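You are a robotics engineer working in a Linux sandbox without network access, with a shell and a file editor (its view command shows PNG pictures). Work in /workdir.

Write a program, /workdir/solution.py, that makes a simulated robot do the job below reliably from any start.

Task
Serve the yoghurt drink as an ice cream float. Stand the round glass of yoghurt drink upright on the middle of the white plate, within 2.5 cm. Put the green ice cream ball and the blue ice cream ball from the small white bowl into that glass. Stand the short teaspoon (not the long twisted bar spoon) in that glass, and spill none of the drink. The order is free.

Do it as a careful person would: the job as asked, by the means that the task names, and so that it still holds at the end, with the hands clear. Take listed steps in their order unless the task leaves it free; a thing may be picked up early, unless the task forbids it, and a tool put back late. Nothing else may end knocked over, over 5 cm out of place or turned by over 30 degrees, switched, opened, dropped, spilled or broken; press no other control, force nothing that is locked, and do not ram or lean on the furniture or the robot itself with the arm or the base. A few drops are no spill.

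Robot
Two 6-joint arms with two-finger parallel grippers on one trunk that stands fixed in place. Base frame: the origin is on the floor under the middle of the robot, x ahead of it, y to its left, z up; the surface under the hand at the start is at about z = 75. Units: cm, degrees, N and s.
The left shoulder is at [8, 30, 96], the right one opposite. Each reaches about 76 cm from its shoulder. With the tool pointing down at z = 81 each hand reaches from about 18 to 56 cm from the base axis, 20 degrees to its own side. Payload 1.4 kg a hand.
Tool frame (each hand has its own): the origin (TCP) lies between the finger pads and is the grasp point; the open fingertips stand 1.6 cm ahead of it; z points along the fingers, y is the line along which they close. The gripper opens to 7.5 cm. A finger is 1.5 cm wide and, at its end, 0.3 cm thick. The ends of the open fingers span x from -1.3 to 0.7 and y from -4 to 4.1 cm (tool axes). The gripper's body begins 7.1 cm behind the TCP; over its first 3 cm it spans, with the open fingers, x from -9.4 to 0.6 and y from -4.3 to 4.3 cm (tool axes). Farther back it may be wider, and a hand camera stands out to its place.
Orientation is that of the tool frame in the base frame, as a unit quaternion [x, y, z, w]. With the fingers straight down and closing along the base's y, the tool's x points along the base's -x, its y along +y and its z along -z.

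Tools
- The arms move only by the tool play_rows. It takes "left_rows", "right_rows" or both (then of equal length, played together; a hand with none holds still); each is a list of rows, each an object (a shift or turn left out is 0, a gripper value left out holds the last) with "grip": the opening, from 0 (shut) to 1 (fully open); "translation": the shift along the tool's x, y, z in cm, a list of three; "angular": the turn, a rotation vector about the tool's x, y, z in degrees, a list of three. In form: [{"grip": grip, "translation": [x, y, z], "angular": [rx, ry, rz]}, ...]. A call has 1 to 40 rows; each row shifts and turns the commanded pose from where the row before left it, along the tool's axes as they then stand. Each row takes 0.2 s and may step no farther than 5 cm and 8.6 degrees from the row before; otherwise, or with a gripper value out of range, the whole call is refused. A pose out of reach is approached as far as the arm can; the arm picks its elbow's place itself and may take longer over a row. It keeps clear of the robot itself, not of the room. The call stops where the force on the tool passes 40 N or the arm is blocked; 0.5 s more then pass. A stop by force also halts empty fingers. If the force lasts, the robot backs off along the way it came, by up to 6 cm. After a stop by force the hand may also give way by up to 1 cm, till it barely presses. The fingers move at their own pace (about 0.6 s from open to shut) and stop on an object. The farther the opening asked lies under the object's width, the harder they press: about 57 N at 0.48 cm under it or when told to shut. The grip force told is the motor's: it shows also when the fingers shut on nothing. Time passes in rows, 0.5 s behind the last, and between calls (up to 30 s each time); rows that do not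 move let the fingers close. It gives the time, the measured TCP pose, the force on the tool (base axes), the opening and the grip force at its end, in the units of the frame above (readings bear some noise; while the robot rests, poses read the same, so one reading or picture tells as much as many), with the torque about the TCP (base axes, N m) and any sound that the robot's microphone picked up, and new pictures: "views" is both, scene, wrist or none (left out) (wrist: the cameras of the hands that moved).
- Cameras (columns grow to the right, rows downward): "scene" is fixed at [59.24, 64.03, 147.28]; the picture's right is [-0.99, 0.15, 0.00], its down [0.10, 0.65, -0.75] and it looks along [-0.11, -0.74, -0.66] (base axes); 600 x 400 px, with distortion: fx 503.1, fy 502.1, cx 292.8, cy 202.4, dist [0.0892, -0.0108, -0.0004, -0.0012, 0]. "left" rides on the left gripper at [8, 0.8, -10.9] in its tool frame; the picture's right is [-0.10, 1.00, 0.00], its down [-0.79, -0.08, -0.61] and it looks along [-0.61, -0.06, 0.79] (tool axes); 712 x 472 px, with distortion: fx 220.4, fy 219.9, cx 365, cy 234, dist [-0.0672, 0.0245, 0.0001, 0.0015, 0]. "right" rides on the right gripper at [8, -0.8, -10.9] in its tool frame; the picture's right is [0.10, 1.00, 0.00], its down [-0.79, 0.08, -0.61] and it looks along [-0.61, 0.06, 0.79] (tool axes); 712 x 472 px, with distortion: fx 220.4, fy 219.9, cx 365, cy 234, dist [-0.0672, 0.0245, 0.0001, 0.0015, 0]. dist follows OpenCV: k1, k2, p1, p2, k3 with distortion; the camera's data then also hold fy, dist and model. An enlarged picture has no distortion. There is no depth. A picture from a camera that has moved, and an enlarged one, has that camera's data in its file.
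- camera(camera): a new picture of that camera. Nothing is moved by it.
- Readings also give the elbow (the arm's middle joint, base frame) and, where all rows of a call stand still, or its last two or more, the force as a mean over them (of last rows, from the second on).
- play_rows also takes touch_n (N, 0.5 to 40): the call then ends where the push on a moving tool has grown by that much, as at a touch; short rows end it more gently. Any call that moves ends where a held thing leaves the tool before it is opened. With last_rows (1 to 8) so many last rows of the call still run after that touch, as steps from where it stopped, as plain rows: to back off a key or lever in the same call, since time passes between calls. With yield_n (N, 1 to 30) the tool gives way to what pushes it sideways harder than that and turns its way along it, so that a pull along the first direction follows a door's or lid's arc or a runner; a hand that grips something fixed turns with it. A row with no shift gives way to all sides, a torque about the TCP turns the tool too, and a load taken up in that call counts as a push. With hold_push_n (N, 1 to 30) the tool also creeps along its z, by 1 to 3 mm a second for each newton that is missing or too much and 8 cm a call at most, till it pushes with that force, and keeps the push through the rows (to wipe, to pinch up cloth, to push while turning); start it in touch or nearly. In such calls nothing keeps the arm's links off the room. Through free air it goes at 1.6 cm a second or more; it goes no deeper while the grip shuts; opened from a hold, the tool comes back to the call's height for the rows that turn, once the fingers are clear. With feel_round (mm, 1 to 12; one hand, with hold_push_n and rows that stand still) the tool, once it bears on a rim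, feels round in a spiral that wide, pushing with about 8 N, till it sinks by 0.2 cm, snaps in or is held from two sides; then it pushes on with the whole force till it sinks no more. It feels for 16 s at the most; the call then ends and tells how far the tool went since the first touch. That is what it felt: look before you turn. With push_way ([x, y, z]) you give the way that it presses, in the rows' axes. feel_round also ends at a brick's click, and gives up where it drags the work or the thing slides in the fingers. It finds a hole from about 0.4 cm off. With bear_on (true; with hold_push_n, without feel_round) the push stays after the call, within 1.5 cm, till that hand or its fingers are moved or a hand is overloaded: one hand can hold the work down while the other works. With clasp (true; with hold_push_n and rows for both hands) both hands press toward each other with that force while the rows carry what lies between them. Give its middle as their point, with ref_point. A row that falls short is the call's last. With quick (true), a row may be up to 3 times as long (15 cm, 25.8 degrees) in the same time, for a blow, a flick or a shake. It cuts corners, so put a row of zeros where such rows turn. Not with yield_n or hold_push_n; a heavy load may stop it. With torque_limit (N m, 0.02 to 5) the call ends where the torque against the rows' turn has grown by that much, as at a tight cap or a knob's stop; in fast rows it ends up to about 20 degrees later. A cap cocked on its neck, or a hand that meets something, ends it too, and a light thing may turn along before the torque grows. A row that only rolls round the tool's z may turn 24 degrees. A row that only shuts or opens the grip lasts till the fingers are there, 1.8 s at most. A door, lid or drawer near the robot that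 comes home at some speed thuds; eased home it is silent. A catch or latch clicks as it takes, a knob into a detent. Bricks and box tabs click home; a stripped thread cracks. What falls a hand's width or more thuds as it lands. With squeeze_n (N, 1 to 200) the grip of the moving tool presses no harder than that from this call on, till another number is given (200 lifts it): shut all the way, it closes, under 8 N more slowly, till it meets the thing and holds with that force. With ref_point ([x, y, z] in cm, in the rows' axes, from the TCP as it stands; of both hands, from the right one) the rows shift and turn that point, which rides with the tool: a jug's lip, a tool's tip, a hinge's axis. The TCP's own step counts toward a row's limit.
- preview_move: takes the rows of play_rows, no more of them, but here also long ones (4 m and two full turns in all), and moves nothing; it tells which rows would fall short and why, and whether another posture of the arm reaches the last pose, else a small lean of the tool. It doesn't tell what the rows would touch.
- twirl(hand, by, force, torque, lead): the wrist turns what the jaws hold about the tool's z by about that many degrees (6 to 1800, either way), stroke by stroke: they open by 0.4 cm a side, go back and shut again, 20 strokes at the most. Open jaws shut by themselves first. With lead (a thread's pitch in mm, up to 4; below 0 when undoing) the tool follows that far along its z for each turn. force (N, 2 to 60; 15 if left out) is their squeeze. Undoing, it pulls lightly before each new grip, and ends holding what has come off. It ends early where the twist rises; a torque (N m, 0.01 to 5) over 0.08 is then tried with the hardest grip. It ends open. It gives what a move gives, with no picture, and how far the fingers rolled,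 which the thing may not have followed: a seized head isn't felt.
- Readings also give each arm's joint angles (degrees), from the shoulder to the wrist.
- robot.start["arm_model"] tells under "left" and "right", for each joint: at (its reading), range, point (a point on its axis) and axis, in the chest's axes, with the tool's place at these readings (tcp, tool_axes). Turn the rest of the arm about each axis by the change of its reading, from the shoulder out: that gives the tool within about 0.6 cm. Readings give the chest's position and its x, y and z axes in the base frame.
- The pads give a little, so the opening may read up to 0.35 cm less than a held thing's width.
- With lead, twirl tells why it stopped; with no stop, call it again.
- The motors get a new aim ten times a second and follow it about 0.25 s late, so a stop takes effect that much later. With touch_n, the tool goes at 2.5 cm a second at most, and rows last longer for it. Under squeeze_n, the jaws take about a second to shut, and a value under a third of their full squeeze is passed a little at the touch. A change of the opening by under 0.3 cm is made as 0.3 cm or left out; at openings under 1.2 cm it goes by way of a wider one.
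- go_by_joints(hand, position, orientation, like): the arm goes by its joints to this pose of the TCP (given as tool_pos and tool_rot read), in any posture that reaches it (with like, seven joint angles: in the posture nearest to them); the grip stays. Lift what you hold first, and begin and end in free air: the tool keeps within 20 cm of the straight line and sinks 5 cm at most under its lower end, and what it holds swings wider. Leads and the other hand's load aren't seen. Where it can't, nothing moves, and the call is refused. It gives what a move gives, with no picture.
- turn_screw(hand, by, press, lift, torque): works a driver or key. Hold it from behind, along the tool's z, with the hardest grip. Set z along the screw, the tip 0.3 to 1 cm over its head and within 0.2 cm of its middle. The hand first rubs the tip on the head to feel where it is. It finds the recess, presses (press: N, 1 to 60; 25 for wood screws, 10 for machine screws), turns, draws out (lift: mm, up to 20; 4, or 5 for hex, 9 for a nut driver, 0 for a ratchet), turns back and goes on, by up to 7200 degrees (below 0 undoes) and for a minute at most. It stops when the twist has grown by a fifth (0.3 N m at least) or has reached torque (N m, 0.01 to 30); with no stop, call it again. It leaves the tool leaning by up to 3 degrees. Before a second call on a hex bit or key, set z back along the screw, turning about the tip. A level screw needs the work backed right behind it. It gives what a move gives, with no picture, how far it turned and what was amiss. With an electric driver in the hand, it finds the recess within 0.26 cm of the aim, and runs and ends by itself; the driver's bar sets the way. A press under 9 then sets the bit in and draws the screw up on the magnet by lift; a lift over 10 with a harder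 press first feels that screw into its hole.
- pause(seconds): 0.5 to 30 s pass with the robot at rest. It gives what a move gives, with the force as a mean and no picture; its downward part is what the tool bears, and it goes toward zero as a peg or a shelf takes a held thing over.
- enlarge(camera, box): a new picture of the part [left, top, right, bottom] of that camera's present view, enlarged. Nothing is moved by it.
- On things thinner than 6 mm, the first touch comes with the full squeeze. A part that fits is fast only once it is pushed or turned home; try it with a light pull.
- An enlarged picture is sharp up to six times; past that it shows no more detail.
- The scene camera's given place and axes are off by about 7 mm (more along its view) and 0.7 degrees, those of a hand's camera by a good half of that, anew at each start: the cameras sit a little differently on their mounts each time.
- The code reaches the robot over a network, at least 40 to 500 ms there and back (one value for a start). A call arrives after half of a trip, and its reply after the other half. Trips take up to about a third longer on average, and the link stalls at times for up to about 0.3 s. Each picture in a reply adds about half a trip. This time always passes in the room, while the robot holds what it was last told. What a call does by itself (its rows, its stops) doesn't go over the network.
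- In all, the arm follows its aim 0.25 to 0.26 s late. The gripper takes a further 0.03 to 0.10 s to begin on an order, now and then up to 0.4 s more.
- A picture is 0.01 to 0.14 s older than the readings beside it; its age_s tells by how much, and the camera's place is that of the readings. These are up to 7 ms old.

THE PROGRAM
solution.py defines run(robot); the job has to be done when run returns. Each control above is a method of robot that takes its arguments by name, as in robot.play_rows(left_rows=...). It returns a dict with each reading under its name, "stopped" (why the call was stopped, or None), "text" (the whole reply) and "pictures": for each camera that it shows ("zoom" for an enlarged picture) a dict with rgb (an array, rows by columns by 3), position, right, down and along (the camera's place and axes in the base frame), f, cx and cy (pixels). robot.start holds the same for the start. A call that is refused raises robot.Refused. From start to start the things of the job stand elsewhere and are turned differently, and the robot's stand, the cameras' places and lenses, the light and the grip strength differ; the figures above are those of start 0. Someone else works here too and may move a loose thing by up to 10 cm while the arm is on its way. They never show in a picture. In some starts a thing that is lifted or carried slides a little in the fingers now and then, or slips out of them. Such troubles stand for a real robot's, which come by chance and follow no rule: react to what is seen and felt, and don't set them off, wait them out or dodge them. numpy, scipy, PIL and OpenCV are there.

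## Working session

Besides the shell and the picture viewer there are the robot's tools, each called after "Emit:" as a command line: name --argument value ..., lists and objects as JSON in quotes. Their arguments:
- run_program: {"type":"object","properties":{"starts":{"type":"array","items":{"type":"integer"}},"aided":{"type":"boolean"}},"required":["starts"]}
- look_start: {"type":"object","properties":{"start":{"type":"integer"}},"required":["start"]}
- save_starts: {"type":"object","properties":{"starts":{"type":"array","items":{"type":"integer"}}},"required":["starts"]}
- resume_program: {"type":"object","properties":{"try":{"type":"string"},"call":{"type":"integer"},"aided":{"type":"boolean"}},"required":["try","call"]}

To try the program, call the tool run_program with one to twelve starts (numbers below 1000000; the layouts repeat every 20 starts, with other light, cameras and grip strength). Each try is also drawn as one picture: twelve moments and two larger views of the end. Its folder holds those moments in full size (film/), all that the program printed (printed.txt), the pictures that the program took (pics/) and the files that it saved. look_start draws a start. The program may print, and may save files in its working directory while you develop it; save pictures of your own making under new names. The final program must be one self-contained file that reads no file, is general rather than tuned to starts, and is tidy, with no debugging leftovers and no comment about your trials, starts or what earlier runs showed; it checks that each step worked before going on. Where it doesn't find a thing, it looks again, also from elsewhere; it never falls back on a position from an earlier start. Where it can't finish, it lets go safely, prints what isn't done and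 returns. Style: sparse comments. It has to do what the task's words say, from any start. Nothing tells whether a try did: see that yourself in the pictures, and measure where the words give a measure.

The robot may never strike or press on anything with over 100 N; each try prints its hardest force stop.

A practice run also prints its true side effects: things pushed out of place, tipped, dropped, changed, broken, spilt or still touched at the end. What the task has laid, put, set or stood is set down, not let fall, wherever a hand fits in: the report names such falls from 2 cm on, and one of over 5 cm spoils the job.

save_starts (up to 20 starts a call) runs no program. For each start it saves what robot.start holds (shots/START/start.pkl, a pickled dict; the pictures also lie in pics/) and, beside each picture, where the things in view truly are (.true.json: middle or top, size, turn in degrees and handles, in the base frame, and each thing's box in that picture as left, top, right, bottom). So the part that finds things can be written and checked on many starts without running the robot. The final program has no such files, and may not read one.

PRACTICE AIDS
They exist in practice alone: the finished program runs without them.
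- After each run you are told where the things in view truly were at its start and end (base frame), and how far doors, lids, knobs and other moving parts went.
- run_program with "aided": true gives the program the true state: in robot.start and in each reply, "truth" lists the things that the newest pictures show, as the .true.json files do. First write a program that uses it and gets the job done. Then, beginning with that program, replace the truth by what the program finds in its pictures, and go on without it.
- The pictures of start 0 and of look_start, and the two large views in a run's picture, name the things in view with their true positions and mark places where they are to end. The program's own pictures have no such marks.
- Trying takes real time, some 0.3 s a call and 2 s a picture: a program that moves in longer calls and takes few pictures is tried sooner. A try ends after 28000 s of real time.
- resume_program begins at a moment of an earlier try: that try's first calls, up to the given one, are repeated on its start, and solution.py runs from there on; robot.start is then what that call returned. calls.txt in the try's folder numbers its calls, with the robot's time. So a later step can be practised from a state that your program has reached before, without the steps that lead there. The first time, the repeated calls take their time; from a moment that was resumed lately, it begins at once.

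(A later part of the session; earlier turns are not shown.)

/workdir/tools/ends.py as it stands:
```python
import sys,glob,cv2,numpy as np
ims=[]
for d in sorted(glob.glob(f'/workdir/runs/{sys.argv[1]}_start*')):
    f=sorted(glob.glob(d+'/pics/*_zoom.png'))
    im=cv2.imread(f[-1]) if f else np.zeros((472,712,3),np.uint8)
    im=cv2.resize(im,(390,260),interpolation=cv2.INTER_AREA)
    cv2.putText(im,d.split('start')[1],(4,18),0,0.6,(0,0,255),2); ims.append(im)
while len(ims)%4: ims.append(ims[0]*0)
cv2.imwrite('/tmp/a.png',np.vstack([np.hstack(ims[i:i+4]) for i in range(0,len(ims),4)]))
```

Emit:
run_program --starts '[148,151,152,155,158,159,160,161,162,163,164,165]' --aided true

```text
start 148: the program ran to its end; ended at 356 s after 179 calls; force stops 0; side effects: none; picture: runs/059_start148/film.png
truly, at the start (base frame, cm): round glass middle [70.2, -15.9, 79.6], turned -90.0 degrees; side plate middle [31.1, -16.3, 76.0], turned 92.0 degrees; green ice cream ball middle [33.0, -36.0, 76.7], turned -90.0 degrees; blue ice cream ball middle [35.0, -32.0, 76.7], turned -90.0 degrees; teaspoon middle [29.4, 15.6, 75.7], turned -85.0 degrees; paper straw middle [42.3, 43.1, 85.8], turned -84.0 degrees; paper straw middle [43.5, 43.5, 85.8], turned -50.0 degrees; paper straw middle [44.2, 44.1, 85.8], turned -37.0 degrees; paper straw middle [39.5, 48.0, 85.8], turned 145.0 degrees; tall glass middle [44.0, 35.0, 82.5], turned -90.0 degrees; paper straw middle [44.7, 44.8, 85.8], turned -26.0 degrees; paper straw middle [40.2, 48.6, 85.8], turned 134.0 degrees; mug middle [42.0, 24.5, 79.7], turned 110.0 degrees; paper straw middle [45.0, 45.7, 85.8], turned -14.0 degrees; small bowl middle [34.0, -34.0, 77.3], turned -90.0 degrees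; paper straw middle [44.8, 47.1, 85.8], turned 15.0 degrees
truly, at the end (base frame, cm): round glass middle [31.0, -16.1, 80.2], turned -48.0 degrees; side plate middle [31.1, -16.3, 76.0], turned 92.0 degrees; green ice cream ball middle [29.2, -14.4, 78.6], turned 63.0 degrees; teaspoon middle [31.5, -16.7, 82.0], turned 113.0 degrees; glass top [31.0, -16.1, 76.0], turned -48.0 degrees; paper straw middle [39.5, 48.0, 85.8], turned 145.0 degrees; paper straw middle [40.2, 48.6, 85.8], turned 134.0 degrees; paper straw middle [42.3, 43.1, 85.8], turned -84.0 degrees; paper straw middle [44.2, 48.2, 85.8], turned 48.0 degrees; paper straw middle [43.5, 43.5, 85.8], turned -50.0 degrees; paper straw middle [44.2, 44.1, 85.8], turned -37.0 degrees; paper straw middle [44.7, 44.8, 85.8], turned -26.0 degrees; paper straw middle [45.0, 45.7, 85.8], turned -14.0 degrees; pint glass middle [41.9, 46.1, 82.5], turned -90.0 degrees; small bowl middle [34.0, -34.0, 77.3], turned -90.0 degrees; bar spoon middle [38.0, -60.0, 75.4], turned -90.0 degrees
truly, parts that move: kitchen scale tare button slides from 0 (shut) to 2 (open) mm: -0 at the start, -0 to -0 on the way, -0 at the end
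the teaspoon is not there yet: the left arm halted: stopped in row 8 (left hand): the held thing left the tool; the commanded pose is now the measured one
[179 356s] spent {'play_rows': (136, 399), 'camera': (41, 49), 'pause': (1, 2), 'enlarge': (1, 2)} 577

start 151: the program ran to its end; ended at 599 s after 205 calls; force stops 0; side effects: none; picture: runs/059_start151/film.png
truly, at the start (base frame, cm): round glass middle [70.2, -10.9, 79.6], turned -90.0 degrees; side plate middle [34.0, -10.0, 76.0], turned -90.0 degrees; green ice cream ball middle [33.0, -31.0, 76.7], turned -90.0 degrees; blue ice cream ball middle [35.0, -27.0, 76.7], turned -90.0 degrees; teaspoon middle [21.8, -1.6, 75.7], turned -85.0 degrees; small bowl middle [34.0, -29.0, 77.3], turned -90.0 degrees; mug middle [42.0, 29.5, 79.7], turned 110.0 degrees; paper straw middle [42.3, 48.1, 85.8], turned -84.0 degrees; tall glass middle [44.0, 40.0, 82.5], turned -90.0 degrees; paper straw middle [43.5, 48.5, 85.8], turned -50.0 degrees; paper straw middle [44.3, 49.1, 85.8], turned -37.0 degrees; paper straw middle [44.7, 49.8, 85.8], turned -26.0 degrees; paper straw middle [39.5, 53.0, 85.8], turned 145.0 degrees; paper straw middle [45.0, 50.7, 85.8], turned -14.0 degrees; paper straw middle [40.2, 53.6, 85.8], turned 134.0 degrees; paper straw middle [44.8, 52.1, 85.8], turned 15.0 degrees
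truly, at the end (base frame, cm): round glass middle [33.7, -9.8, 80.2], turned -66.0 degrees; side plate middle [34.0, -10.0, 76.0], turned -90.0 degrees; teaspoon middle [13.8, -4.6, 75.7], turned -81.0 degrees; glass top [33.7, -9.8, 76.0], turned -66.0 degrees; paper straw middle [39.5, 53.0, 85.8], turned 145.0 degrees; paper straw middle [40.2, 53.6, 85.8], turned 134.0 degrees; paper straw middle [42.3, 48.1, 85.8], turned -84.0 degrees; paper straw middle [43.5, 48.5, 85.8], turned -50.0 degrees; paper straw middle [44.3, 49.1, 85.8], turned -37.0 degrees; paper straw middle [44.7, 49.8, 85.8], turned -26.0 degrees; paper straw middle [44.8, 52.1, 85.8], turned 15.0 degrees; paper straw middle [45.0, 50.7, 85.8], turned -14.0 degrees; pint glass middle [42.0, 51.1, 82.5], turned -90.0 degrees; bar spoon middle [38.0, -55.0, 75.4], turned -90.0 degrees; tall glass middle [44.0, 40.0, 82.5], turned -90.0 degrees; small bowl middle [34.0, -28.9, 77.3], turned -89.0 degrees
truly, parts that move: kitchen scale tare button slides from 0 (shut) to 2 (open) mm: -0 at the start, -0 to -0 on the way, -0 at the end
trying again: the teaspoon is not where it was
trying again: the teaspoon was not found
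trying again: the teaspoon was not found
not done: the teaspoon is not seen in the glass
[205 599s] spent {'play_rows': (133, 578), 'camera': (72, 130)} 1184

start 152: the program ran to its end; ended at 525 s after 236 calls; force stops 0; side effects: none; picture: runs/059_start152/film.png
truly, at the start (base frame, cm): round glass middle [70.2, 4.1, 79.6], turned -90.0 degrees; side plate middle [26.4, 7.6, 76.0], turned -98.0 degrees; green ice cream ball middle [33.0, -16.0, 76.7], turned -90.0 degrees; blue ice cream ball middle [35.0, -12.0, 76.7], turned -90.0 degrees; teaspoon middle [33.2, 24.2, 75.7], turned -142.0 degrees; glass top [70.2, 4.1, 75.4], turned -90.0 degrees; bar spoon middle [38.0, -40.0, 75.4], turned -90.0 degrees; small bowl middle [34.0, -14.0, 77.3], turned -90.0 degrees; crumpled foil lid middle [67.1, -21.1, 75.4], turned -88.0 degrees; sealed ice cream pouch middle [72.2, -35.0, 76.3]; coaster middle [65.5, -50.5, 75.3], turned -70.0 degrees; squeezed yoghurt bottle middle [78.2, -18.8, 76.9], turned 170.0 degrees; mug middle [42.0, 44.5, 79.7], turned 110.0 degrees
truly, at the end (base frame, cm): round glass middle [26.2, 6.0, 80.2], turned -163.0 degrees; side plate middle [26.4, 7.6, 76.0], turned -98.0 degrees; green ice cream ball middle [28.5, 6.1, 78.6], turned 40.0 degrees; teaspoon middle [26.2, 5.2, 82.0], turned 96.0 degrees; mug middle [42.0, 44.5, 79.7], turned 110.0 degrees; bar spoon middle [38.0, -40.0, 75.4], turned -90.0 degrees; window handle middle [9.6, -69.9, 128.7], turned to 0.0 degrees (shut 0.0, open 90.0); opened yoghurt bottle middle [56.5, 35.0, 79.9], turned 80.0 degrees
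truly, parts that move: window handle turns from 0 (shut) to 90 (open) degrees: 0 at the start, 0 to 0 on the way, 0 at the end; syrup pump slides from 0 (shut) to 13 (open) mm: -0 at the start, -0 to -0 on the way, -0 at the end; cold key of the frother slides from 0 (shut) to 2 (open) mm: -0 at the start, -0 to -0 on the way, -0 at the end
trying again: the teaspoon is not where it was
[236 525s] spent {'play_rows': (170, 599), 'camera': (65, 78), 'enlarge': (1, 1)} 1026

start 155: the program ran to its end; ended at 489 s after 276 calls; force stops 0; side effects: none; picture: runs/059_start155/film.png
truly, at the start (base frame, cm): round glass middle [70.2, 4.1, 79.6], turned -90.0 degrees; side plate middle [37.6, 4.3, 76.0], turned 179.0 degrees; green ice cream ball middle [33.0, -16.0, 76.7], turned -90.0 degrees; blue ice cream ball middle [35.0, -12.0, 76.7], turned -90.0 degrees; teaspoon middle [29.4, 31.4, 75.7], turned 9.0 degrees; glass top [70.2, 4.1, 75.4], turned -90.0 degrees; small bowl middle [34.0, -14.0, 77.3], turned -90.0 degrees; mug middle [42.0, 44.5, 79.7], turned 110.0 degrees; bar spoon middle [38.0, -40.0, 75.4], turned -90.0 degrees
truly, at the end (base frame, cm): round glass middle [37.7, 4.6, 80.2], turned -104.0 degrees; side plate middle [37.6, 4.3, 76.0], turned 179.0 degrees; green ice cream ball middle [40.0, 5.2, 78.6], turned -105.0 degrees; blue ice cream ball middle [39.2, 2.7, 78.6], turned -102.0 degrees; teaspoon middle [38.3, 4.2, 82.0], turned 142.0 degrees; paper straw middle [42.2, 63.1, 85.8], turned -84.0 degrees; paper straw middle [39.5, 68.0, 85.8], turned 145.0 degrees; paper straw middle [43.5, 63.5, 85.8], turned -50.0 degrees; paper straw middle [44.2, 64.1, 85.8], turned -37.0 degrees; tall glass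 middle [44.0, 55.0, 82.5], turned -90.0 degrees; paper straw middle [44.7, 64.9, 85.8], turned -26.0 degrees; mug middle [42.0, 44.5, 79.7], turned 110.0 degrees; paper straw middle [45.0, 65.7, 85.8], turned -14.0 degrees; bar spoon middle [38.0, -40.0, 75.4], turned -90.0 degrees; paper straw middle [44.8, 67.1, 85.8], turned 15.0 degrees; pint glass middle [41.9, 66.1, 82.5], turned -90.0 degrees
truly, parts that move: syrup pump slides from 0 (shut) to 13 (open) mm: -0 at the start, -0 to -0 on the way, -0 at the end; window handle turns from 0 (shut) to 90 (open) degrees: 0 at the start, 0 to 0 on the way, 0 at the end
the glass is not there yet: the left arm halted: stopped in row 5 (left hand): the held thing left the tool; the commanded pose is now the measured one
the glass is not there yet: the left arm halted: stopped in row 7 (left hand): the held thing left the tool; the commanded pose is now the measured one
the teaspoon is not there yet: the left arm halted: stopped in row 7 (left hand): the held thing left the tool; the commanded pose is now the measured one
[276 489s] spent {'play_rows': (205, 632), 'camera': (67, 63), 'pause': (3, 42), 'enlarge': (1, 2)} 921

start 158: the program ran to its end; ended at 461 s after 223 calls; force stops 0; side effects: none; picture: runs/059_start158/film.png
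truly, at the start (base frame, cm): round glass middle [70.2, -5.9, 79.6], turned -90.0 degrees; side plate middle [34.0, -5.0, 76.0], turned -90.0 degrees; green ice cream ball middle [33.0, -26.0, 76.7], turned -90.0 degrees; blue ice cream ball middle [35.0, -22.0, 76.7], turned -90.0 degrees; teaspoon middle [44.1, 17.1, 75.7], turned -156.0 degrees; glass top [70.2, -5.9, 75.4], turned -90.0 degrees; mug middle [42.0, 34.5, 79.7], turned 110.0 degrees; small bowl middle [34.0, -24.0, 77.3], turned -90.0 degrees; tall glass middle [44.0, 45.0, 82.5], turned -90.0 degrees; paper straw middle [42.3, 53.1, 85.8], turned -84.0 degrees; paper straw middle [43.5, 53.5, 85.8], turned -50.0 degrees; paper straw middle [44.3, 54.1, 85.8], turned -37.0 degrees; paper straw middle [44.7, 54.8, 85.8], turned -26.0 degrees; paper straw middle [39.5, 58.0, 85.8], turned 145.0 degrees; paper straw middle [45.0, 55.7, 85.8], turned -14.0 degrees; paper straw middle [40.2, 58.6, 85.8], turned 134.0 degrees
truly, at the end (base frame, cm): round glass middle [33.5, -4.8, 80.2], turned -61.0 degrees; side plate middle [34.0, -5.0, 76.0], turned -90.0 degrees; blue ice cream ball middle [34.6, -5.4, 78.6], turned -119.0 degrees; teaspoon middle [34.0, -5.5, 82.1], turned 147.0 degrees; paper straw middle [39.5, 58.0, 85.8], turned 145.0 degrees; paper straw middle [40.2, 58.6, 85.8], turned 134.0 degrees; paper straw middle [42.3, 53.1, 85.8], turned -84.0 degrees; paper straw middle [43.5, 53.5, 85.8], turned -50.0 degrees; paper straw middle [44.3, 54.1, 85.8], turned -37.0 degrees; paper straw middle [44.7, 54.8, 85.8], turned -26.0 degrees; paper straw middle [45.0, 55.7, 85.8], turned -14.0 degrees; pint glass middle [42.0, 56.1, 82.5], turned -90.0 degrees; tall glass middle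 [44.0, 45.0, 82.5], turned -90.0 degrees; bar spoon middle [38.0, -50.0, 75.4], turned -90.0 degrees; mug middle [42.0, 34.5, 79.7], turned 110.0 degrees; small bowl middle [34.1, -23.9, 77.3], turned -89.0 degrees
truly, parts that move: kitchen scale tare button slides from 0 (shut) to 2 (open) mm: -0 at the start, -0 to -0 on the way, -0 at the end; syrup pump slides from 0 (shut) to 13 (open) mm: -0 at the start, -0 to -0 on the way, -0 at the end; cold key of the frother slides from 0 (shut) to 2 (open) mm: -0 at the start, -0 to -0 on the way, -0 at the end; window handle turns from 0 (shut) to 90 (open) degrees: 0 at the start, 0 to 0 on the way, 0 at the end
[223 461s] spent {'play_rows': (171, 484), 'camera': (51, 70), 'enlarge': (1, 2)} 822

start 159: the program ran to its end; ended at 744 s after 313 calls; force stops 0; side effects: none; picture: runs/059_start159/film.png
truly, at the start (base frame, cm): round glass middle [70.2, -5.9, 79.6], turned -90.0 degrees; side plate middle [25.7, -0.1, 76.0], turned -87.0 degrees; green ice cream ball middle [33.0, -26.0, 76.7], turned -90.0 degrees; blue ice cream ball middle [35.0, -22.0, 76.7], turned -90.0 degrees; teaspoon middle [46.3, 7.4, 75.7], turned -173.0 degrees; glass top [70.2, -5.9, 75.4], turned -90.0 degrees; mug middle [42.0, 34.5, 79.7], turned 110.0 degrees; small bowl middle [34.0, -24.0, 77.3], turned -90.0 degrees; tall glass middle [44.0, 45.0, 82.5], turned -90.0 degrees; paper straw middle [42.3, 53.1, 85.8], turned -84.0 degrees; paper straw middle [43.5, 53.5, 85.8], turned -50.0 degrees; paper straw middle [44.3, 54.1, 85.8], turned -37.0 degrees; paper straw middle [44.7, 54.8, 85.8], turned -26.0 degrees; paper straw middle [39.5, 58.0, 85.8], turned 145.0 degrees; paper straw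 middle [45.0, 55.7, 85.8], turned -14.0 degrees; paper straw middle [40.2, 58.6, 85.8], turned 134.0 degrees
truly, at the end (base frame, cm): round glass middle [26.2, -0.3, 80.2], turned -22.0 degrees; side plate middle [25.7, -0.1, 76.0], turned -87.0 degrees; teaspoon middle [27.2, -2.2, 82.8], turned 72.0 degrees; paper straw middle [39.5, 58.0, 85.8], turned 145.0 degrees; paper straw middle [40.2, 58.6, 85.8], turned 134.0 degrees; paper straw middle [42.3, 53.1, 85.8], turned -84.0 degrees; paper straw middle [43.5, 53.5, 85.8], turned -50.0 degrees; paper straw middle [44.3, 54.1, 85.8], turned -37.0 degrees; paper straw middle [44.7, 54.8, 85.8], turned -26.0 degrees; paper straw middle [44.2, 58.2, 85.8], turned 48.0 degrees; paper straw middle [45.0, 55.7, 85.8], turned -14.0 degrees; paper straw middle [44.8, 57.1, 85.8], turned 15.0 degrees; pint glass middle [42.0, 56.1, 82.5], turned -90.0 degrees; tall glass middle [44.0, 45.0, 82.5], turned -90.0 degrees; bar spoon middle [38.0, -50.0, 75.4], turned -90.0 degrees; mug middle [42.0, 34.5, 79.7], turned 110.0 degrees
truly, parts that move: window handle turns from 0 (shut) to 90 (open) degrees: 0 at the start, 0 to 0 on the way, 0 at the end; syrup pump slides from 0 (shut) to 13 (open) mm: -0 at the start, -0 to -0 on the way, -0 at the end
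the glass is not there yet: the right arm halted: stopped in row 4 (right hand): the held thing left the tool; the commanded pose is now the measured one
trying again: the teaspoon is out of reach
trying again: the teaspoon is out of reach
[313 744s] spent {'play_rows': (219, 775), 'camera': (92, 104), 'pause': (1, 1), 'enlarge': (1, 2)} 1278

start 160: the program ran to its end; ended at 432 s after 239 calls; force stops 0; side effects: none; picture: runs/059_start160/film.png
truly, at the start (base frame, cm): round glass middle [70.2, -5.9, 79.6], turned -90.0 degrees; side plate middle [34.6, 2.8, 76.0], turned 99.0 degrees; green ice cream ball middle [33.0, -26.0, 76.7], turned -90.0 degrees; blue ice cream ball middle [35.0, -22.0, 76.7], turned -90.0 degrees; teaspoon middle [36.2, 20.2, 75.7], turned 24.0 degrees; glass top [70.2, -5.9, 75.4], turned -90.0 degrees; mug middle [42.0, 34.5, 79.7], turned 110.0 degrees; small bowl middle [34.0, -24.0, 77.3], turned -90.0 degrees; tall glass middle [44.0, 45.0, 82.5], turned -90.0 degrees; paper straw middle [42.3, 53.1, 85.8], turned -84.0 degrees; paper straw middle [43.5, 53.5, 85.8], turned -50.0 degrees; paper straw middle [44.3, 54.1, 85.8], turned -37.0 degrees; paper straw middle [44.7, 54.8, 85.8], turned -26.0 degrees; paper straw middle [39.5, 58.0, 85.8], turned 145.0 degrees; paper straw middle [45.0, 55.7, 85.8], turned -14.0 degrees; paper straw middle [40.2, 58.6, 85.8], turned 134.0 degrees
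truly, at the end (base frame, cm): round glass middle [34.3, 2.6, 80.2], turned -61.0 degrees; side plate middle [34.6, 2.8, 76.0], turned 99.0 degrees; green ice cream ball middle [36.8, 2.4, 78.5], turned -54.0 degrees; blue ice cream ball middle [32.9, 4.6, 78.6], turned -40.0 degrees; teaspoon middle [35.0, 2.1, 82.0], turned 138.0 degrees; paper straw middle [40.2, 58.6, 85.8], turned 134.0 degrees; paper straw middle [42.3, 53.1, 85.8], turned -84.0 degrees; paper straw middle [43.5, 53.5, 85.8], turned -50.0 degrees; paper straw middle [44.3, 54.1, 85.8], turned -37.0 degrees; paper straw middle [44.7, 54.8, 85.8], turned -26.0 degrees; pint glass middle [42.0, 56.1, 82.5], turned -90.0 degrees; tall glass middle [44.0, 45.0, 82.5], turned -90.0 degrees; bar spoon middle [38.0, -50.0, 75.4], turned -90.0 degrees; mug middle [42.0, 34.5, 79.7], turned 110.0 degrees; milk carton middle [58.5, 55.0, 86.6], turned -78.0 degrees; small bowl middle [34.0, -24.0, 77.3], turned -90.0 degrees
truly, parts that move: syrup pump slides from 0 (shut) to 13 (open) mm: -0 at the start, -0 to -0 on the way, -0 at the end; cold key of the frother slides from 0 (shut) to 2 (open) mm: -0 at the start, -0 to -0 on the way, -0 at the end; window handle turns from 0 (shut) to 90 (open) degrees: 0 at the start, 0 to 0 on the way, 0 at the end
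trying again: the teaspoon is not where it was
[239 432s] spent {'play_rows': (188, 499), 'camera': (50, 48), 'enlarge': (1, 2)} 766

start 161: the program ran to its end; ended at 571 s after 248 calls; force stops 0; side effects: none; picture: runs/059_start161/film.png
truly, at the start (base frame, cm): round glass middle [70.2, -10.9, 79.6], turned -90.0 degrees; side plate middle [39.3, -7.4, 76.0], turned 88.0 degrees; green ice cream ball middle [33.0, -31.0, 76.7], turned -90.0 degrees; blue ice cream ball middle [35.0, -27.0, 76.7], turned -90.0 degrees; teaspoon middle [40.9, 9.7, 75.7], turned -74.0 degrees; glass top [70.2, -10.9, 75.4], turned -90.0 degrees; small bowl middle [34.0, -29.0, 77.3], turned -90.0 degrees; mug middle [42.0, 29.5, 79.7], turned 110.0 degrees; paper straw middle [42.3, 48.1, 85.8], turned -84.0 degrees; tall glass middle [44.0, 40.0, 82.5], turned -90.0 degrees; paper straw middle [43.5, 48.5, 85.8], turned -50.0 degrees; paper straw middle [44.3, 49.1, 85.8], turned -37.0 degrees; paper straw middle [44.7, 49.8, 85.8], turned -26.0 degrees; paper straw middle [39.5, 53.0, 85.8], turned 145.0 degrees; paper straw middle [45.0, 50.7, 85.8], turned -14.0 degrees; paper straw middle [40.2, 53.6, 85.8], turned 134.0 degrees
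truly, at the end (base frame, cm): round glass middle [39.2, -7.4, 80.2], turned -72.0 degrees; side plate middle [39.3, -7.4, 76.0], turned 88.0 degrees; green ice cream ball middle [41.7, -7.1, 78.6], turned 71.0 degrees; blue ice cream ball middle [38.4, -9.7, 78.6], turned 158.0 degrees; teaspoon middle [39.8, -7.9, 82.0], turned 132.0 degrees; bar spoon middle [38.0, -55.0, 75.4], turned -90.0 degrees; small bowl middle [33.7, -29.3, 77.3], turned -88.0 degrees; mug middle [42.0, 29.5, 79.7], turned 110.0 degrees; window handle middle [9.6, -84.9, 128.7], turned to 0.0 degrees (shut 0.0, open 90.0)
truly, parts that move: kitchen scale tare button slides from 0 (shut) to 2 (open) mm: -0 at the start, -0 to -0 on the way, -0 at the end; window handle turns from 0 (shut) to 90 (open) degrees: 0 at the start, 0 to 0 on the way, 0 at the end; syrup pump slides from 0 (shut) to 13 (open) mm: -0 at the start, -0 to -0 on the way, -0 at the end; cold key of the frother slides from 0 (shut) to 2 (open) mm: -0 at the start, -0 to -0 on the way, -0 at the end
trying again: the teaspoon is not where it was
[248 571s] spent {'play_rows': (176, 583), 'camera': (71, 123), 'enlarge': (1, 1)} 1105

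start 162: the program ran to its end; ended at 322 s after 191 calls; force stops 0; side effects: none; picture: runs/059_start162/film.png
truly, at the start (base frame, cm): round glass middle [70.2, -5.9, 79.6], turned -90.0 degrees; side plate middle [26.8, -4.8, 76.0], turned -89.0 degrees; green ice cream ball middle [33.0, -26.0, 76.7], turned -90.0 degrees; blue ice cream ball middle [35.0, -22.0, 76.7], turned -90.0 degrees; teaspoon middle [42.2, 17.7, 75.7], turned 167.0 degrees; glass top [70.2, -5.9, 75.4], turned -90.0 degrees; mug middle [42.0, 34.5, 79.7], turned 110.0 degrees; small bowl middle [34.0, -24.0, 77.3], turned -90.0 degrees; tall glass middle [44.0, 45.0, 82.5], turned -90.0 degrees; paper straw middle [42.3, 53.1, 85.8], turned -84.0 degrees; paper straw middle [43.5, 53.5, 85.8], turned -50.0 degrees; paper straw middle [44.3, 54.1, 85.8], turned -37.0 degrees; paper straw middle [44.7, 54.8, 85.8], turned -26.0 degrees; paper straw middle [39.5, 58.0, 85.8], turned 145.0 degrees; paper straw middle [45.0, 55.7, 85.8], turned -14.0 degrees; paper straw middle [40.2, 58.6, 85.8], turned 134.0 degrees
truly, at the end (base frame, cm): round glass middle [26.6, -4.6, 80.2], turned -41.0 degrees; side plate middle [26.8, -4.8, 76.0], turned -89.0 degrees; blue ice cream ball middle [26.9, -6.8, 78.6], turned -89.0 degrees; teaspoon middle [27.3, -5.2, 82.1], turned 100.0 degrees; bar spoon middle [38.0, -50.0, 75.4], turned -90.0 degrees; mug middle [42.0, 34.5, 79.7], turned 110.0 degrees; small bowl middle [34.0, -24.0, 77.3], turned -90.0 degrees; window handle middle [9.6, -79.9, 128.7], turned to 0.0 degrees (shut 0.0, open 90.0)
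truly, parts that move: syrup pump slides from 0 (shut) to 13 (open) mm: -0 at the start, -0 to -0 on the way, -0 at the end; cold key of the frother slides from 0 (shut) to 2 (open) mm: -0 at the start, -0 to -0 on the way, -0 at the end; window handle turns from 0 (shut) to 90 (open) degrees: 0 at the start, 0 to 0 on the way, 0 at the end
[191 322s] spent {'play_rows': (148, 388), 'camera': (42, 40), 'enlarge': (1, 2)} 564

start 163: the program ran to its end; ended at 566 s after 240 calls; force stops 0; side effects: none; picture: runs/059_start163/film.png
truly, at the start (base frame, cm): round glass middle [75.2, -5.9, 79.6], turned -90.0 degrees; side plate middle [37.0, -3.1, 76.0], turned -155.0 degrees; green ice cream ball middle [38.0, -26.0, 76.7], turned -90.0 degrees; blue ice cream ball middle [40.0, -22.0, 76.7], turned -90.0 degrees; teaspoon middle [33.9, 23.6, 75.7], turned -167.0 degrees; glass top [75.2, -5.9, 75.4], turned -90.0 degrees; small bowl middle [39.0, -24.0, 77.3], turned -90.0 degrees; mug middle [47.0, 34.5, 79.7], turned 110.0 degrees; tall glass middle [49.0, 45.0, 82.5], turned -90.0 degrees; paper straw middle [47.3, 53.1, 85.8], turned -84.0 degrees; paper straw middle [48.5, 53.5, 85.8], turned -50.0 degrees; paper straw middle [49.3, 54.1, 85.8], turned -37.0 degrees; paper straw middle [44.5, 58.0, 85.8], turned 145.0 degrees; paper straw middle [49.7, 54.8, 85.8], turned -26.0 degrees; paper straw middle [45.2, 58.6, 85.8], turned 134.0 degrees; paper straw middle [50.0, 55.7, 85.8], turned -14.0 degrees
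truly, at the end (base frame, cm): round glass middle [37.0, -3.1, 80.2], turned -72.0 degrees; side plate middle [37.0, -3.1, 76.0], turned -155.0 degrees; green ice cream ball middle [39.1, -2.2, 78.6], turned -120.0 degrees; teaspoon middle [37.3, -3.8, 82.1], turned 101.0 degrees; paper straw middle [44.5, 58.0, 85.8], turned 145.0 degrees; paper straw middle [45.2, 58.6, 85.8], turned 134.0 degrees; paper straw middle [47.3, 53.1, 85.8], turned -84.0 degrees; paper straw middle [48.5, 53.5, 85.8], turned -50.0 degrees; paper straw middle [49.3, 54.1, 85.8], turned -37.0 degrees; paper straw middle [49.7, 54.8, 85.8], turned -26.0 degrees; paper straw middle [50.0, 55.7, 85.8], turned -14.0 degrees; pint glass middle [47.0, 56.1, 82.5], turned -90.0 degrees; bar spoon middle [43.0, -50.0, 75.4], turned -90.0 degrees; tall glass middle [49.0, 45.0, 82.5], turned -90.0 degrees; mug middle [47.0, 34.5, 79.7], turned 110.0 degrees; small bowl middle [38.9, -23.9, 77.3], turned -89.0 degrees
truly, parts that move: kitchen scale tare button slides from 0 (shut) to 2 (open) mm: -0 at the start, -0 to -0 on the way, -0 at the end; window handle turns from 0 (shut) to 90 (open) degrees: 0 at the start, 0 to 0 on the way, 0 at the end
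[240 566s] spent {'play_rows': (179, 607), 'camera': (60, 97), 'enlarge': (1, 2)} 1018

start 164: the program ran to its end; ended at 252 s after 160 calls; force stops 0; side effects: none; picture: runs/059_start164/film.png
truly, at the start (base frame, cm): round glass middle [70.2, -5.9, 79.6], turned -90.0 degrees; side plate middle [44.4, -6.0, 76.0], turned 84.0 degrees; green ice cream ball middle [33.0, -26.0, 76.7], turned -90.0 degrees; blue ice cream ball middle [35.0, -22.0, 76.7], turned -90.0 degrees; teaspoon middle [25.3, 13.3, 75.7], turned -161.0 degrees; glass top [70.2, -5.9, 75.4], turned -90.0 degrees; mug middle [42.0, 34.5, 79.7], turned 110.0 degrees; small bowl middle [34.0, -24.0, 77.3], turned -90.0 degrees; tall glass middle [44.0, 45.0, 82.5], turned -90.0 degrees; paper straw middle [42.3, 53.1, 85.8], turned -84.0 degrees; paper straw middle [43.5, 53.5, 85.8], turned -50.0 degrees; paper straw middle [44.3, 54.1, 85.8], turned -37.0 degrees; paper straw middle [44.7, 54.8, 85.8], turned -26.0 degrees; paper straw middle [39.5, 58.0, 85.8], turned 145.0 degrees; paper straw middle [45.0, 55.7, 85.8], turned -14.0 degrees; paper straw middle [40.2, 58.6, 85.8], turned 134.0 degrees
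truly, at the end (base frame, cm): round glass middle [44.7, -5.9, 80.2], turned -90.0 degrees; side plate middle [44.4, -6.0, 76.0], turned 84.0 degrees; teaspoon middle [46.1, -7.2, 82.6], turned 136.0 degrees; glass top [44.7, -5.9, 76.0], turned -90.0 degrees; paper straw middle [39.5, 58.0, 85.8], turned 145.0 degrees; paper straw middle [40.2, 58.6, 85.8], turned 134.0 degrees; paper straw middle [42.3, 53.1, 85.8], turned -84.0 degrees; paper straw middle [43.5, 53.5, 85.8], turned -50.0 degrees; paper straw middle [44.3, 54.1, 85.8], turned -37.0 degrees; paper straw middle [44.7, 54.8, 85.8], turned -26.0 degrees; paper straw middle [45.0, 55.7, 85.8], turned -14.0 degrees; pint glass middle [42.0, 56.1, 82.5], turned -90.0 degrees; tall glass middle [44.0, 45.0, 82.5], turned -90.0 degrees; bar spoon middle [38.0, -50.0, 75.4], turned -90.0 degrees; mug middle [42.0, 34.5, 79.7], turned 110.0 degrees; lid middle [58.5, 55.0, 98.1], turned -78.0 degrees
truly, parts that move: window handle turns from 0 (shut) to 90 (open) degrees: 0 at the start, 0 to 0 on the way, 0 at the end
[160 252s] spent {'play_rows': (123, 313), 'camera': (36, 33), 'enlarge': (1, 1)} 459

start 165: the program ran to its end; ended at 342 s after 182 calls; force stops 0; side effects: none; picture: runs/059_start165/film.png
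truly, at the start (base frame, cm): round glass middle [70.2, -5.9, 79.6], turned -90.0 degrees; side plate middle [47.7, -2.7, 76.0], turned 10.0 degrees; green ice cream ball middle [33.0, -26.0, 76.7], turned -90.0 degrees; blue ice cream ball middle [35.0, -22.0, 76.7], turned -90.0 degrees; teaspoon middle [31.4, 21.7, 75.7], turned -84.0 degrees; glass top [70.2, -5.9, 75.4], turned -90.0 degrees; mug middle [42.0, 34.5, 79.7], turned 110.0 degrees; small bowl middle [34.0, -24.0, 77.3], turned -90.0 degrees; tall glass middle [44.0, 45.0, 82.5], turned -90.0 degrees; paper straw middle [42.3, 53.1, 85.8], turned -84.0 degrees; paper straw middle [43.5, 53.5, 85.8], turned -50.0 degrees; paper straw middle [44.3, 54.1, 85.8], turned -37.0 degrees; paper straw middle [44.7, 54.8, 85.8], turned -26.0 degrees; paper straw middle [39.5, 58.0, 85.8], turned 145.0 degrees; paper straw middle [45.0, 55.7, 85.8], turned -14.0 degrees; paper straw middle [40.2, 58.6, 85.8], turned 134.0 degrees
truly, at the end (base frame, cm): round glass middle [47.5, -2.6, 80.2], turned -77.0 degrees; side plate middle [47.7, -2.7, 76.0], turned 10.0 degrees; blue ice cream ball middle [49.0, -4.5, 78.6], turned 149.0 degrees; teaspoon middle [48.2, -3.0, 82.0], turned 144.0 degrees; paper straw middle [39.5, 58.0, 85.8], turned 145.0 degrees; paper straw middle [40.2, 58.6, 85.8], turned 134.0 degrees; paper straw middle [42.3, 53.1, 85.8], turned -84.0 degrees; paper straw middle [43.5, 53.5, 85.8], turned -50.0 degrees; paper straw middle [44.3, 54.1, 85.8], turned -37.0 degrees; paper straw middle [44.7, 54.8, 85.8], turned -26.0 degrees; paper straw middle [44.2, 58.2, 85.8], turned 48.0 degrees; paper straw middle [45.0, 55.7, 85.8], turned -14.0 degrees; pint glass middle [42.0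, 56.1, 82.5], turned -90.0 degrees; tall glass middle [44.0, 45.0, 82.5], turned -90.0 degrees; bar spoon middle [38.0, -50.0, 75.4], turned -90.0 degrees; lid middle [58.5, 55.0, 98.1], turned -78.0 degrees
truly, parts that move: syrup pump slides from 0 (shut) to 13 (open) mm: -0 at the start, -0 to -0 on the way, -0 at the end; window handle turns from 0 (shut) to 90 (open) degrees: 0 at the start, 0 to 0 on the way, 0 at the end
the teaspoon is not there yet: the left arm halted: stopped in row 7 (left hand): the held thing left the tool; the commanded pose is now the measured one
[182 342s] spent {'play_rows': (140, 380), 'camera': (40, 46), 'pause': (1, 2), 'enlarge': (1, 2)} 559
```

```bash
cd /workdir && python3 tools/ends.py 059 && grep -n "spoon\|trouble" runs/059_start151/moves.txt | cut -c1-150 | head -60
```

```text
157:[112 166s] guess spoon False 0.69 [22.  -1.2] d=[0.2 0.4]
160:[115 180s] fit spoon [21.28  2.47 75.  ] -84 score 0.77 d=[-0.52  4.07  0.  ] 1 tcp [23.38 -3.36 91.89]
166:[122 202s] fit spoon [21.53 -2.16 75.  ] -87 score 0.7 d=[-0.27 -0.56  0.  ] -2 tcp [21.51  3.94 86.99]
167:[122 202s] spoon plan left (-1, 0, -1, -11, False)
171:[124 206s] fit spoon [21.98 -0.46 75.  ] -89 score 0.15 d=[8.18 4.14 0.4 ] -8 tcp [21.55 -0.03 79.88]
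172:[124 206s] trouble the teaspoon is not where it was
175:[127 212s] fit spoon [15.41  9.22 75.  ] 84 score 0.41 d=[ 1.61 13.82  0.4 ] 165 tcp [22.91  1.08 91.49]
177:[129 222s] fit spoon [15.41 11.97 75.  ] -90 score 0.31 d=[ 1.61 16.57  0.4 ] -9 tcp [16.92 12.18 91.75]
183:[134 241s] fit spoon [29.92 -6.06 77.18] -72 score 0.29 d=[16.12 -1.46  2.58] 9 tcp [ 33.54 -14.02  93.52]
186:[136 255s] fit spoon [ 37.34 -24.07  75.  ] 132 score 0.38 d=[ 23.54 -19.47   0.4 ] -147 tcp [30.2  -9.57 93.1 ]
189:[139 271s] guess spoon False 0.5 [55. 51.] d=[41.2 55.6]
190:[139 271s] guess spoon False 0.42 [ 15.4 -34.4] d=[  1.6 -29.8]
192:[141 280s] guess spoon False 0.49 [55.2 50.6] d=[41.4 55.2]
193:[141 280s] guess spoon False 0.45 [ 15.4 -34.6] d=[  1.6 -30. ]
194:[142 280s] guess spoon True 0.42 [36.8  0. ] d=[23.   4.6]
195:[142 280s] guess spoon True 0.4 [ 39.8 -46.8] d=[ 26.  -42.2]
197:[144 295s] guess spoon False 0.52 [55.2 50.6] d=[41.4 55.2]
198:[144 295s] guess spoon False 0.47 [ 15.4 -34.8] d=[  1.6 -30.2]
199:[145 295s] guess spoon True 0.39 [ 15.4 -20. ] d=[  1.6 -15.4]
200:[145 295s] guess spoon True 0.34 [ 15.  -11.2] d=[ 1.2 -6.6]
202:[147 309s] guess spoon False 0.51 [55.2 50.6] d=[41.4 55.2]
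203:[147 309s] guess spoon False 0.44 [ 15.4 -34.6] d=[  1.6 -30. ]
204:[148 309s] guess spoon True 0.35 [50.2 53.8] d=[36.4 58.4]
205:[148 309s] guess spoon True 0.33 [16.8 35.8] d=[ 3.  40.4]
208:[151 329s] guess spoon False 0.51 [55. 51.] d=[41.2 55.6]
209:[151 329s] guess spoon False 0.43 [ 15.4 -34.4] d=[  1.6 -29.8]
210:[152 329s] guess spoon True 0.39 [ 62.8 -43.8] d=[ 49.  -39.2]
211:[152 329s] guess spoon True 0.36 [41.2 55.8] d=[27.4 60.4]
213:[154 344s] guess spoon False 0.5 [55.2 50.6] d=[41.4 55.2]
214:[154 344s] guess spoon False 0.43 [ 15.4 -34.4] d=[  1.6 -29.8]
216:[157 359s] guess spoon False 0.52 [55. 51.] d=[41.2 55.6]
217:[157 359s] guess spoon False 0.42 [ 15.4 -34.4] d=[  1.6 -29.8]
218:[158 359s] guess spoon True 0.47 [46.6 25.2] d=[32.8 29.8]
219:[158 359s] guess spoon True 0.34 [17.  20.8] d=[ 3.2 25.4]
221:[160 377s] fit spoon [49.03 43.54 75.  ] 0 score 0.34 d=[35.23 48.14  0.4 ] 81 tcp [ 44.55  47.24 102.08]
223:[162 392s] fit spoon [ 15.43 -38.26  75.  ] 90 score 0.31 d=[  1.63 -33.66   0.4 ] 171 tcp [ 19.59 -19.01 101.29]
224:[162 392s] trouble the teaspoon was not found
231:[166 408s] fit spoon [15.41  9.22 75.  ] 84 score 0.4 d=[ 1.61 13.82  0.4 ] 165 tcp [23.07  1.03 91.43]
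233:[168 418s] fit spoon [15.41  7.09 75.  ] -90 score 0.31 d=[ 1.61 11.69  0.4 ] -9 tcp [17.04 12.29 91.55]
239:[173 437s] fit spoon [29.56 -5.84 76.8 ] -72 score 0.29 d=[15.76 -1.24  2.2 ] 9 tcp [ 33.85 -13.19  92.88]
242:[175 450s] fit spoon [ 36.46 -23.11  75.  ] 132 score 0.28 d=[ 22.66 -18.51   0.4 ] -147 tcp [30.36 -8.83 92.48]
245:[178 465s] guess spoon False 0.5 [55. 51.] d=[41.2 55.6]
246:[178 465s] guess spoon False 0.42 [ 15.4 -34.2] d=[  1.6 -29.6]
248:[180 474s] guess spoon False 0.48 [55.2 50.6] d=[41.4 55.2]
249:[180 474s] guess spoon False 0.44 [ 15.4 -34.6] d=[  1.6 -30. ]
250:[181 474s] guess spoon True 0.38 [36.8  0. ] d=[23.   4.6]
251:[181 474s] guess spoon True 0.35 [ 40.  -47.6] d=[ 26.2 -43. ]
253:[183 489s] guess spoon False 0.51 [55.2 50.6] d=[41.4 55.2]
254:[183 489s] guess spoon False 0.47 [ 15.4 -34.8] d=[  1.6 -30.2]
255:[184 489s] guess spoon True 0.39 [ 15.4 -19.8] d=[  1.6 -15.2]
256:[184 489s] guess spoon True 0.35 [ 15. -11.] d=[ 1.2 -6.4]
258:[186 503s] guess spoon False 0.51 [55.2 50.6] d=[41.4 55.2]
259:[186 503s] guess spoon False 0.45 [ 15.4 -34.6] d=[  1.6 -30. ]
260:[187 503s] guess spoon True 0.33 [16.8 37.2] d=[ 3.  41.8]
261:[187 503s] guess spoon True 0.33 [16.8 43.2] d=[ 3.  47.8]
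264:[190 523s] guess spoon False 0.51 [55. 51.] d=[41.2 55.6]
265:[190 523s] guess spoon False 0.43 [ 15.4 -34.4] d=[  1.6 -29.8]
266:[191 523s] guess spoon True 0.39 [ 62.8 -43.8] d=[ 49.  -39.2]
267:[191 523s] guess spoon True 0.37 [41.4 55.6] d=[27.6 60.2]
269:[193 537s] guess spoon False 0.5 [55.2 50.6] d=[41.4 55.2]
```

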